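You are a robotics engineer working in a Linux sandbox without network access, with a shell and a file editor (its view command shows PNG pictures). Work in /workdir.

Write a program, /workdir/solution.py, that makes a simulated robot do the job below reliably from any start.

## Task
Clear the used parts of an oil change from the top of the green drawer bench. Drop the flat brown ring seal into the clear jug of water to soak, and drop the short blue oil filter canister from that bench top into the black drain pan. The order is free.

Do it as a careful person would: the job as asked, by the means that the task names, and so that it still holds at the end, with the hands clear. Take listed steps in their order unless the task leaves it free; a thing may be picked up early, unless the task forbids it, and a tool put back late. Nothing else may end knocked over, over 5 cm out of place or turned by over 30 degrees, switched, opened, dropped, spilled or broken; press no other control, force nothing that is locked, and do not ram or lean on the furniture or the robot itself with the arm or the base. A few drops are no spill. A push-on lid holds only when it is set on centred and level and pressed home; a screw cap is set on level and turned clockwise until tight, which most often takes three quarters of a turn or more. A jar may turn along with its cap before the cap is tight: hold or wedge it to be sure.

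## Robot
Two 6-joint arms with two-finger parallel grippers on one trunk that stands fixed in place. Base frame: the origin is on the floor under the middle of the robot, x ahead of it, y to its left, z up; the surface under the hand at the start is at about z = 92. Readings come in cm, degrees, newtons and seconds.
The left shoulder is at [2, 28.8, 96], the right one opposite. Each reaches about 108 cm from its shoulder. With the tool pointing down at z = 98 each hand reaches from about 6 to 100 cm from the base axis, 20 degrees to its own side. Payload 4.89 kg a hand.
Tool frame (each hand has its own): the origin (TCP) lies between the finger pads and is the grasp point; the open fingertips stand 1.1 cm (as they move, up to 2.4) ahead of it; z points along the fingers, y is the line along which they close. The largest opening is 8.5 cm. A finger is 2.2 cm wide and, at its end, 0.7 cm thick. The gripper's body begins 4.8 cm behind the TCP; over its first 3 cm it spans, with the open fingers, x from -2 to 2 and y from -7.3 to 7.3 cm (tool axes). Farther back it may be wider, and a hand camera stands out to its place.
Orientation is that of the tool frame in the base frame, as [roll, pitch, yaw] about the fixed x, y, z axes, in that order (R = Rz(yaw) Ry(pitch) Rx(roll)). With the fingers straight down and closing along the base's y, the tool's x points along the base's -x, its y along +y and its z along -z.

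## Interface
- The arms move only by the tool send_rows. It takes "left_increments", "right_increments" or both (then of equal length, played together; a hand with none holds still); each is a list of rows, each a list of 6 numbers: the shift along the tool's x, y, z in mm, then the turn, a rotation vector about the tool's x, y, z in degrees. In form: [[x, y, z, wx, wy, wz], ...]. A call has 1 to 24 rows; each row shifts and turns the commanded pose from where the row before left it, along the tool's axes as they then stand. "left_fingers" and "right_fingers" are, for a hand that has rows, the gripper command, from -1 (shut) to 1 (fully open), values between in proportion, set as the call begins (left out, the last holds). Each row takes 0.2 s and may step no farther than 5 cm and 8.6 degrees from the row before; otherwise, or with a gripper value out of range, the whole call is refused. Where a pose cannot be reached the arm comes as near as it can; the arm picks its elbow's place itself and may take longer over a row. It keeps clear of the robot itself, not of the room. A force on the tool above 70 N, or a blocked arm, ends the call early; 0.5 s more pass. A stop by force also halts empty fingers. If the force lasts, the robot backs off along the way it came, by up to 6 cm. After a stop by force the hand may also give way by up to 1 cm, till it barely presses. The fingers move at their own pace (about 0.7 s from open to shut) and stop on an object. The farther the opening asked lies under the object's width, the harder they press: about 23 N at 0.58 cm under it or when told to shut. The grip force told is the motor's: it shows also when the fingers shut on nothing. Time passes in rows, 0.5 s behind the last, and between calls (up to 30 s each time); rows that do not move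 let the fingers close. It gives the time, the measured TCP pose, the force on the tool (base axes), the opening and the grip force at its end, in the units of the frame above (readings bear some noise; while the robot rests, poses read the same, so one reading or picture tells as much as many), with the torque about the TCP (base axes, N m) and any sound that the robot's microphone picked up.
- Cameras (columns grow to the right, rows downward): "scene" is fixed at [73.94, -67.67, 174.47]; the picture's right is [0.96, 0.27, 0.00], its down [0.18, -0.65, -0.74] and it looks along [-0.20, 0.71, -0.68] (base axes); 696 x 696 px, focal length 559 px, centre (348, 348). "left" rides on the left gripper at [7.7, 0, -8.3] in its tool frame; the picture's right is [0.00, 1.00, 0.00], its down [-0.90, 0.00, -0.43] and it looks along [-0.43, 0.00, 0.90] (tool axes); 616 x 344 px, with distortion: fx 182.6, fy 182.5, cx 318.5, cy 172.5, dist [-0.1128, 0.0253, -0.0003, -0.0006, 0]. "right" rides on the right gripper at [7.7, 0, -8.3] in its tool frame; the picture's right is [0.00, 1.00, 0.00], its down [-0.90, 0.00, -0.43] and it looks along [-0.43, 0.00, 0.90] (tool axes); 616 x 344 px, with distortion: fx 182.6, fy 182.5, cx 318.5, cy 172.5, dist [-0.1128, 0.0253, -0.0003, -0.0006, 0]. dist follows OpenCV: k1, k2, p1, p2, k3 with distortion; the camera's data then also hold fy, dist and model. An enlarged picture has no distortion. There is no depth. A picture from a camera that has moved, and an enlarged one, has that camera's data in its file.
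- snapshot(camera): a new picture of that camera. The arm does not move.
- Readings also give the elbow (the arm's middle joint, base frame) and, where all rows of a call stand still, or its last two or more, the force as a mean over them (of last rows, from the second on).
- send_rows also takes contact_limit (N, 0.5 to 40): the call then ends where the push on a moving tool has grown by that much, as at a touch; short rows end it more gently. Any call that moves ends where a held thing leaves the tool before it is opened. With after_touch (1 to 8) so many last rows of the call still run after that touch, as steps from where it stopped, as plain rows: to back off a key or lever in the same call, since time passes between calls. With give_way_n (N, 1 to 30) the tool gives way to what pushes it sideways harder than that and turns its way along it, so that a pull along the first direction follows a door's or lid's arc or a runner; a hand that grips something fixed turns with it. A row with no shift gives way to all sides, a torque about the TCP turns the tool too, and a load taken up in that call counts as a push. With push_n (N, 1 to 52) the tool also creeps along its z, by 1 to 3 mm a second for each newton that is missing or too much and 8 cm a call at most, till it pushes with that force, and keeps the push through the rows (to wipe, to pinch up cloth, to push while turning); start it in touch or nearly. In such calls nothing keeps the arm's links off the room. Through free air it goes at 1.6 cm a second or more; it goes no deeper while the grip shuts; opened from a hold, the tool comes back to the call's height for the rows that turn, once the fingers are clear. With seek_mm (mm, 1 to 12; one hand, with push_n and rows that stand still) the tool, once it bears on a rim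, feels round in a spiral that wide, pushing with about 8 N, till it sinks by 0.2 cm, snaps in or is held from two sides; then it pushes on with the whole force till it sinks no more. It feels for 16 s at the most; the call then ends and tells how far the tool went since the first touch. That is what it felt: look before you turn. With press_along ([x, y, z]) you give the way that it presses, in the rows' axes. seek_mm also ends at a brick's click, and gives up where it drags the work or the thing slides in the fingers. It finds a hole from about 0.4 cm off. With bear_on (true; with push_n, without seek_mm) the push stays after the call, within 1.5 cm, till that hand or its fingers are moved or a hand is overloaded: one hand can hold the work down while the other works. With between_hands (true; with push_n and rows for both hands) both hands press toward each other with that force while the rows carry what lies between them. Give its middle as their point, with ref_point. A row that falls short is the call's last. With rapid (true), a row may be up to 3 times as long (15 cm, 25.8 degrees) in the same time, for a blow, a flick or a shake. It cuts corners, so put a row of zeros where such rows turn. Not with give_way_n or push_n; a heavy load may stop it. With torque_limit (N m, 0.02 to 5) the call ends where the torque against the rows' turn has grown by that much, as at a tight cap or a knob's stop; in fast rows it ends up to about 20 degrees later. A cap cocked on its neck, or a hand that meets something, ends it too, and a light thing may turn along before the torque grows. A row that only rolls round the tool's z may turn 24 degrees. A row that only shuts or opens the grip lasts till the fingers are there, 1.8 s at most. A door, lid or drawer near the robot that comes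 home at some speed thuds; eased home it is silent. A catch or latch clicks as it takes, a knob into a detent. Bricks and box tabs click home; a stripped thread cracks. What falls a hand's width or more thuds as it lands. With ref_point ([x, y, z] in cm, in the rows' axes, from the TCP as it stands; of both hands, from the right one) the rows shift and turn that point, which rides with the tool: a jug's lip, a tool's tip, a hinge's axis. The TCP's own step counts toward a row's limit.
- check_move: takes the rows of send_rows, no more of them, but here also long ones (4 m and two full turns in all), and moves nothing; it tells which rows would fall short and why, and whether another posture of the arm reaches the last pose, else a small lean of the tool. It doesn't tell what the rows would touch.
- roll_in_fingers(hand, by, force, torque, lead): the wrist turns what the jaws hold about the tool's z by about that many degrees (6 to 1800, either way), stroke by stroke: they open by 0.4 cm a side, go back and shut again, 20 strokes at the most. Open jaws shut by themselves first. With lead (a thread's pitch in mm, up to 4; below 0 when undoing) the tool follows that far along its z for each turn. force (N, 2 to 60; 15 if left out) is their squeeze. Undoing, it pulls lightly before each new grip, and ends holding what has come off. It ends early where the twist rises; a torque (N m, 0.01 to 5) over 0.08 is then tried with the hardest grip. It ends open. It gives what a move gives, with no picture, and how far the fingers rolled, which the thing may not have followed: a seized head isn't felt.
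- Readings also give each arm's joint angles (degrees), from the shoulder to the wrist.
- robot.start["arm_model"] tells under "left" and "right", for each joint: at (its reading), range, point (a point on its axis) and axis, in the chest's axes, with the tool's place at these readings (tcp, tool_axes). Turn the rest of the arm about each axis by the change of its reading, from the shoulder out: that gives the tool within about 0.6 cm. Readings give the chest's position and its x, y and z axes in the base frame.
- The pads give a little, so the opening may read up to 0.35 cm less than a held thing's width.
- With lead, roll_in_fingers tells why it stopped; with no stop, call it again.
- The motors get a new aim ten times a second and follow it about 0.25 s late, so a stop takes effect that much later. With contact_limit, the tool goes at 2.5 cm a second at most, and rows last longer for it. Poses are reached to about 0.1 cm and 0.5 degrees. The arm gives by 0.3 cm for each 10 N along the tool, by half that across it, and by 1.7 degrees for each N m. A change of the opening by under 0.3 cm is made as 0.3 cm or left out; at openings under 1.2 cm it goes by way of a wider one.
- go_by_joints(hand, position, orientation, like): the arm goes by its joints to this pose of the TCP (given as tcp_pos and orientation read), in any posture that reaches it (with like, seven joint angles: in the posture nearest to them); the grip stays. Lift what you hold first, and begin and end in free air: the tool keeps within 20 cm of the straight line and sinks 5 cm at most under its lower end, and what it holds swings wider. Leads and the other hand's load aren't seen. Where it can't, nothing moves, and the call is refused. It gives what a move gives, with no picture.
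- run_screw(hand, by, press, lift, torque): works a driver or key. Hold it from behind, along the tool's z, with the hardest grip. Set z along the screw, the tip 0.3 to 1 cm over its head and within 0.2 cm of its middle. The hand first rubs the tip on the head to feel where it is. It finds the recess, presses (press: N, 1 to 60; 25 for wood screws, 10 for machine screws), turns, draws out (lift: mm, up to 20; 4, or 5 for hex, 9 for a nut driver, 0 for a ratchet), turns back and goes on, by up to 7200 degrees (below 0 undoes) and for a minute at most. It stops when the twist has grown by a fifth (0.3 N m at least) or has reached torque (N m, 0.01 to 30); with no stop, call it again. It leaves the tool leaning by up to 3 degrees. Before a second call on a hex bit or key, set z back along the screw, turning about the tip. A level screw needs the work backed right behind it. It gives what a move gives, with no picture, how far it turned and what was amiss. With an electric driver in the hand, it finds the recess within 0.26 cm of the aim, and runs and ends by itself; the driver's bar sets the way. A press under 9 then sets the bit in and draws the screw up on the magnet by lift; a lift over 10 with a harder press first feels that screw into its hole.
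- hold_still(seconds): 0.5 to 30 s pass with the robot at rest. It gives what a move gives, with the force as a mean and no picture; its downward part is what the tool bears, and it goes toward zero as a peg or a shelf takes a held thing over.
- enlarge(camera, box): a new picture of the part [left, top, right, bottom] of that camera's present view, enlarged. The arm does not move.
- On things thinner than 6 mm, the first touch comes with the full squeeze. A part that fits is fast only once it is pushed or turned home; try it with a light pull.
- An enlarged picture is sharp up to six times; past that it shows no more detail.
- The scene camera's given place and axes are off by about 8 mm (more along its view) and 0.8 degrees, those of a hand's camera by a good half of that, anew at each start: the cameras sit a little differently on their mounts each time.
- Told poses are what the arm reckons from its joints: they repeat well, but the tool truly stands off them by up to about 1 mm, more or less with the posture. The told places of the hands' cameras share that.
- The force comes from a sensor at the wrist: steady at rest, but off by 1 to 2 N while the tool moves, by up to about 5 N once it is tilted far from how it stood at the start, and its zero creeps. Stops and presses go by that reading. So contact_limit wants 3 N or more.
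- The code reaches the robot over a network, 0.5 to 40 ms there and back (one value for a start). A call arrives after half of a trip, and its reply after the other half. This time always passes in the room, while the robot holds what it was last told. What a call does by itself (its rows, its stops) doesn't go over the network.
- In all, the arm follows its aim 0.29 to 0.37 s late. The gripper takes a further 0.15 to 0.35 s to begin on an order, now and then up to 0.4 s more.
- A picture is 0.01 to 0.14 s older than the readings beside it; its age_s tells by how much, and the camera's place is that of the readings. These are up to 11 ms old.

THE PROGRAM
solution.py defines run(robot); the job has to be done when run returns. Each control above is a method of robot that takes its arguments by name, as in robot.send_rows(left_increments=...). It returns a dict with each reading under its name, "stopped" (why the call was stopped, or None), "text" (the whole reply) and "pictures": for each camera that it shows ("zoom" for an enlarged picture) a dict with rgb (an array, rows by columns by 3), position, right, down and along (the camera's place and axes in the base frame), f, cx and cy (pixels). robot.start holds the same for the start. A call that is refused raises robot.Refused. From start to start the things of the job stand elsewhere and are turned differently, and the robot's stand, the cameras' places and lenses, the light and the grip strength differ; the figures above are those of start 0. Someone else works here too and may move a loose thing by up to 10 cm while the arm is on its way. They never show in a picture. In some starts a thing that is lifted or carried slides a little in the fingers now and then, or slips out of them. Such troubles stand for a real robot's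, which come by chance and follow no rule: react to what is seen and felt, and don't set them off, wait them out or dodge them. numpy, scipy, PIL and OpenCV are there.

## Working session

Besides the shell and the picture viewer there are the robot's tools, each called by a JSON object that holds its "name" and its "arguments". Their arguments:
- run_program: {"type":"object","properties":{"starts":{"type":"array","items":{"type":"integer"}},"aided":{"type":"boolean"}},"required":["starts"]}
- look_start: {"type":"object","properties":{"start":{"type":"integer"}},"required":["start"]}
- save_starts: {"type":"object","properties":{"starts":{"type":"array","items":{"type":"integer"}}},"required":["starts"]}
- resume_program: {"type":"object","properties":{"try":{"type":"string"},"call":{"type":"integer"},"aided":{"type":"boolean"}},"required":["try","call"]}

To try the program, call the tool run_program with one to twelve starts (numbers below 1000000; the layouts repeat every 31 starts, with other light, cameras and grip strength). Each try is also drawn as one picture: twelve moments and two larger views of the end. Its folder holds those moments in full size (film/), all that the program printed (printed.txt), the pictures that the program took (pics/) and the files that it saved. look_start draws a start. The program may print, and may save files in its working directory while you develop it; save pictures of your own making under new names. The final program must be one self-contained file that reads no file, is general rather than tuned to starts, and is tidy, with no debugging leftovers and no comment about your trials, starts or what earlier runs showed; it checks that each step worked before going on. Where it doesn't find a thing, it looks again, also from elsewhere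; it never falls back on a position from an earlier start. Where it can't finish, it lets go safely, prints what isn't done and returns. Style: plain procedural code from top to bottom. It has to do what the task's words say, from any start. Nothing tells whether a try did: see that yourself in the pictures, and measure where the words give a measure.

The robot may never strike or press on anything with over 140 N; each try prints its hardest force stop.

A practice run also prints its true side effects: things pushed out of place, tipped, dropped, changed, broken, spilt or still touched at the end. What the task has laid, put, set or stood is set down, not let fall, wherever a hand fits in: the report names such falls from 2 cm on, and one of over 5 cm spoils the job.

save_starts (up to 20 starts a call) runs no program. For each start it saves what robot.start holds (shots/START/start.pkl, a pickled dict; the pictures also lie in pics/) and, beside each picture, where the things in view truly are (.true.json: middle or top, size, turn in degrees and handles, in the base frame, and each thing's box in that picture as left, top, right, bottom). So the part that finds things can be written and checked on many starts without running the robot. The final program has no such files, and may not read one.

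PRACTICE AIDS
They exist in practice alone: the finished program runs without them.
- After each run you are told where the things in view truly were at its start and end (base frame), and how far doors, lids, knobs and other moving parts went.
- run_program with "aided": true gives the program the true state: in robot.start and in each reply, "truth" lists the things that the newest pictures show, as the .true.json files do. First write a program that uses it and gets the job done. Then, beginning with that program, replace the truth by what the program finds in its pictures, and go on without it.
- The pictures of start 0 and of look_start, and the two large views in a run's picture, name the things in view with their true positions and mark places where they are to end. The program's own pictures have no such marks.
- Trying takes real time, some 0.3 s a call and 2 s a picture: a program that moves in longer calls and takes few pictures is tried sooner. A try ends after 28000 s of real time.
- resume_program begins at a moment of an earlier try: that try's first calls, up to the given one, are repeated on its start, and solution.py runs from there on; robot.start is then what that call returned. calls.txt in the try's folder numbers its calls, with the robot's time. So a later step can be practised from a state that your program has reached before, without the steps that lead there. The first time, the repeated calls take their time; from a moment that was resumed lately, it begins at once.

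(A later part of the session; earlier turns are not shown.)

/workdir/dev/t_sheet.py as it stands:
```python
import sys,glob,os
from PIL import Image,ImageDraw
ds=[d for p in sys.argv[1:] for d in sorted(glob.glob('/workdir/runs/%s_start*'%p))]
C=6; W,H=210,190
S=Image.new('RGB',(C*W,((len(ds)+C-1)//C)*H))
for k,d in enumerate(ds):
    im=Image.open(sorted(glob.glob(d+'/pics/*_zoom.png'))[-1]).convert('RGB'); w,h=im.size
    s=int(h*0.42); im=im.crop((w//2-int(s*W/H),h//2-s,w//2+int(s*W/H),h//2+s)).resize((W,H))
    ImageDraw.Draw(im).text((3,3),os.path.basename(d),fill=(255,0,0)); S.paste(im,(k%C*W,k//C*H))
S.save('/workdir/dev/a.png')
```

```bash
cd /workdir/dev; for r in 026 027 028; do python3 t_sheet.py $r; cp a.png s$r.png; done; python3 -c "
from PIL import Image
ims=[Image.open(f's{r}.png') for r in ('026','027','028')]
W=Image.new('RGB',(ims[0].width,sum(i.height for i in ims))); y=0
for i in ims: W.paste(i,(0,y)); y+=i.height
W.save('a.png')"; cd ../runs; grep -H Setback 02[678]*/printed.txt; cmp 028_start3052/solution.py ../solution.py && echo same
```

```text
026_start3021/printed.txt:Setback: the filter slipped out of the fingers
026_start3021/printed.txt:Setback: the seal slipped out of the fingers
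026_start3023/printed.txt:Setback: the seal slipped out of the fingers
026_start3028/printed.txt:Setback: the filter slipped out of the fingers
027_start3039/printed.txt:Setback: the filter is not between the fingers
028_start3044/printed.txt:Setback: the seal slipped out of the fingers
028_start3045/printed.txt:Setback: the filter slipped out of the fingers
028_start3046/printed.txt:Setback: the seal slipped out of the fingers
028_start3051/printed.txt:Setback: the seal is not between the fingers
028_start3052/printed.txt:Setback: the seal slipped out of the fingers
028_start3052/printed.txt:Setback: the seal is not between the fingers
028_start3052/printed.txt:Setback: the seal slipped out of the fingers
same
```

View /workdir/dev/a.png

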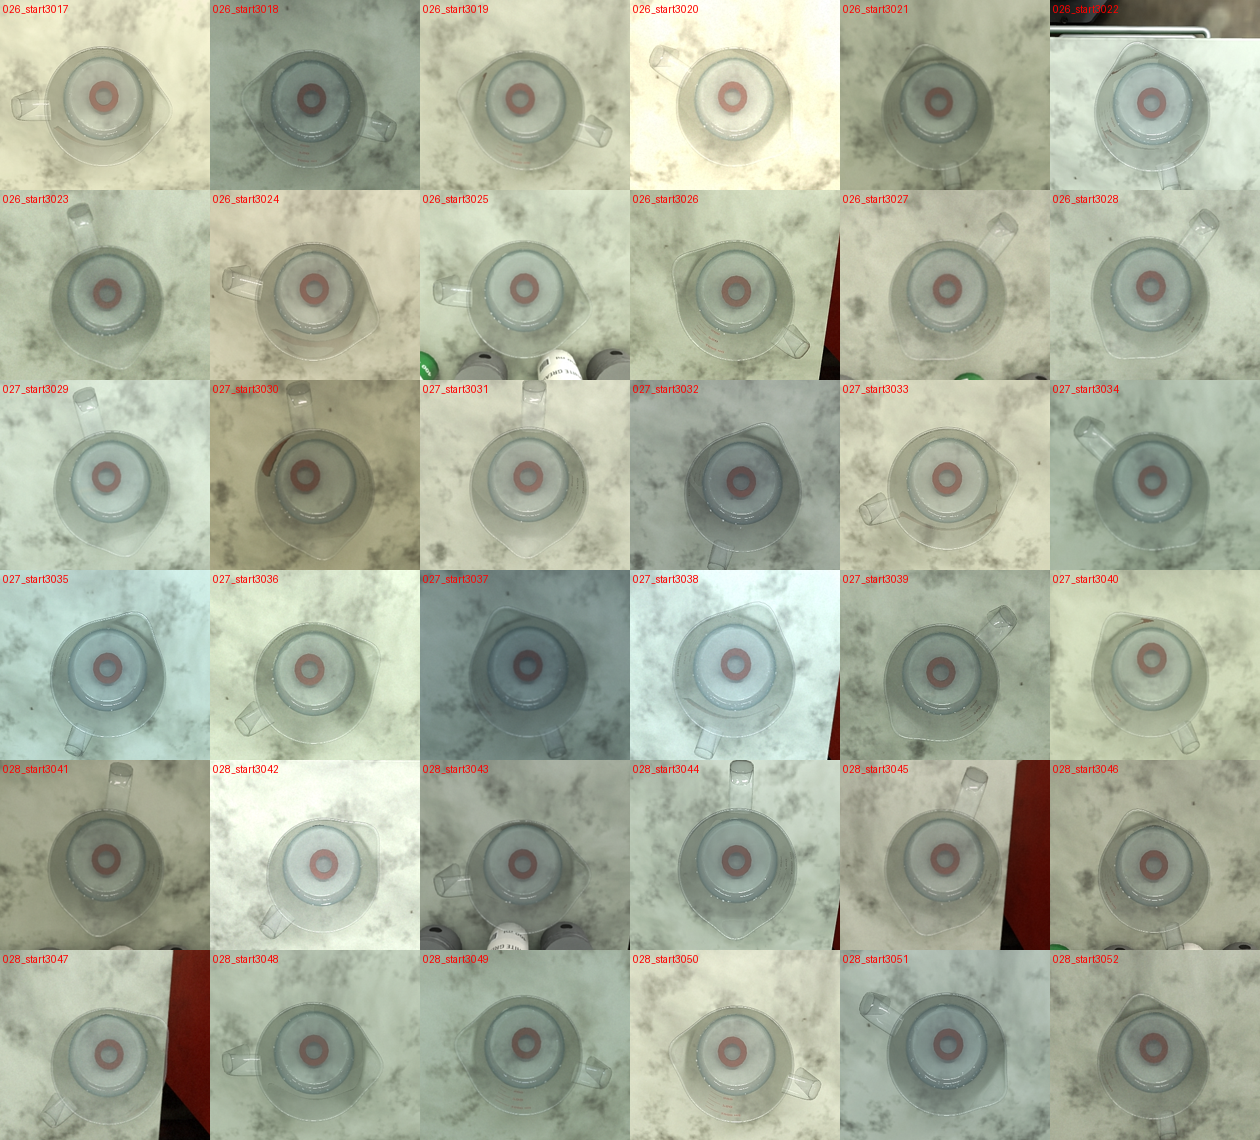

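View /workdir/runs/028_start3052/film.png

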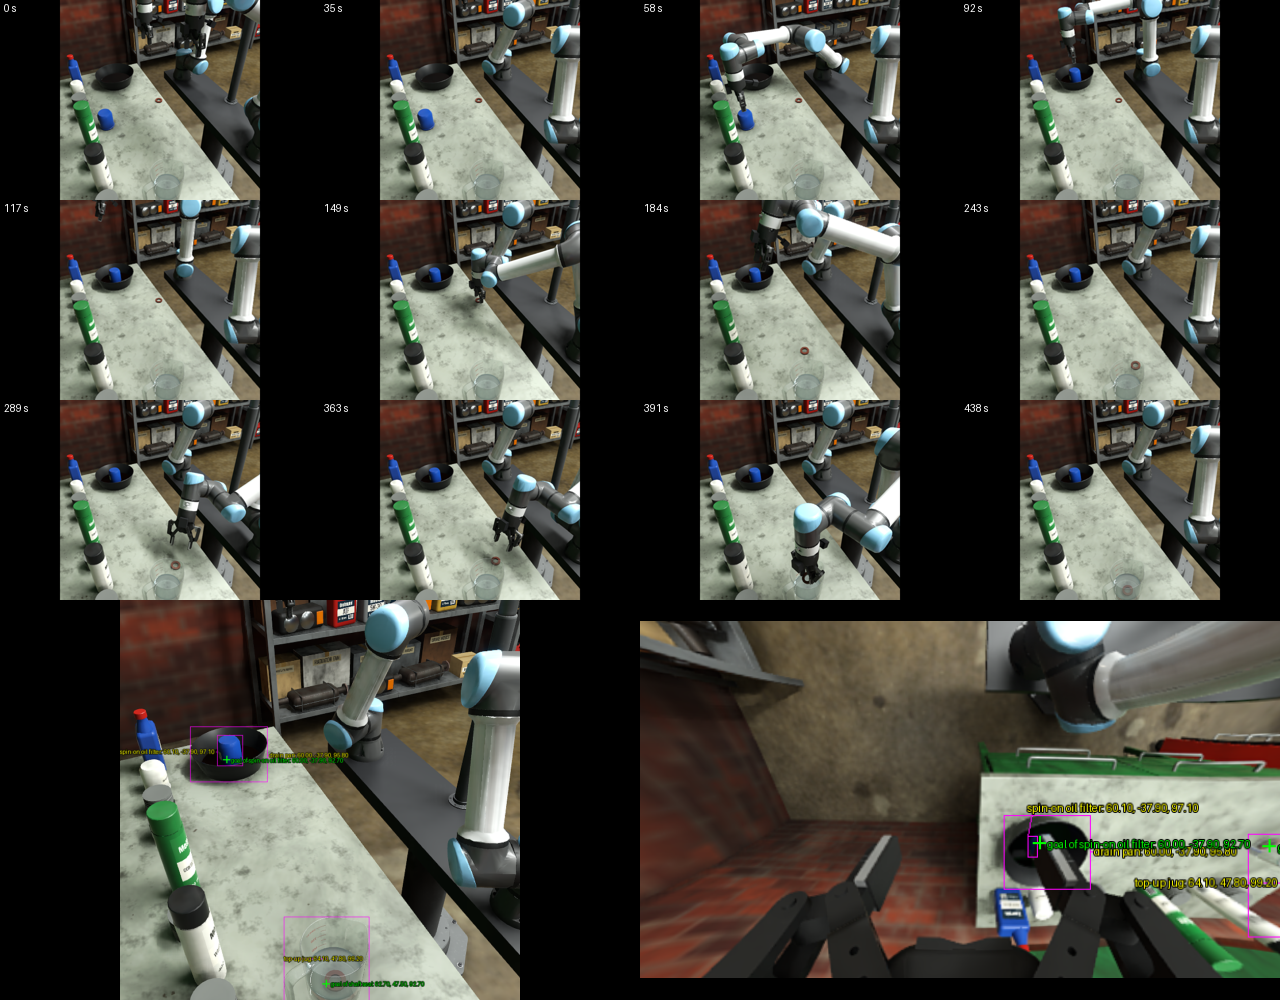

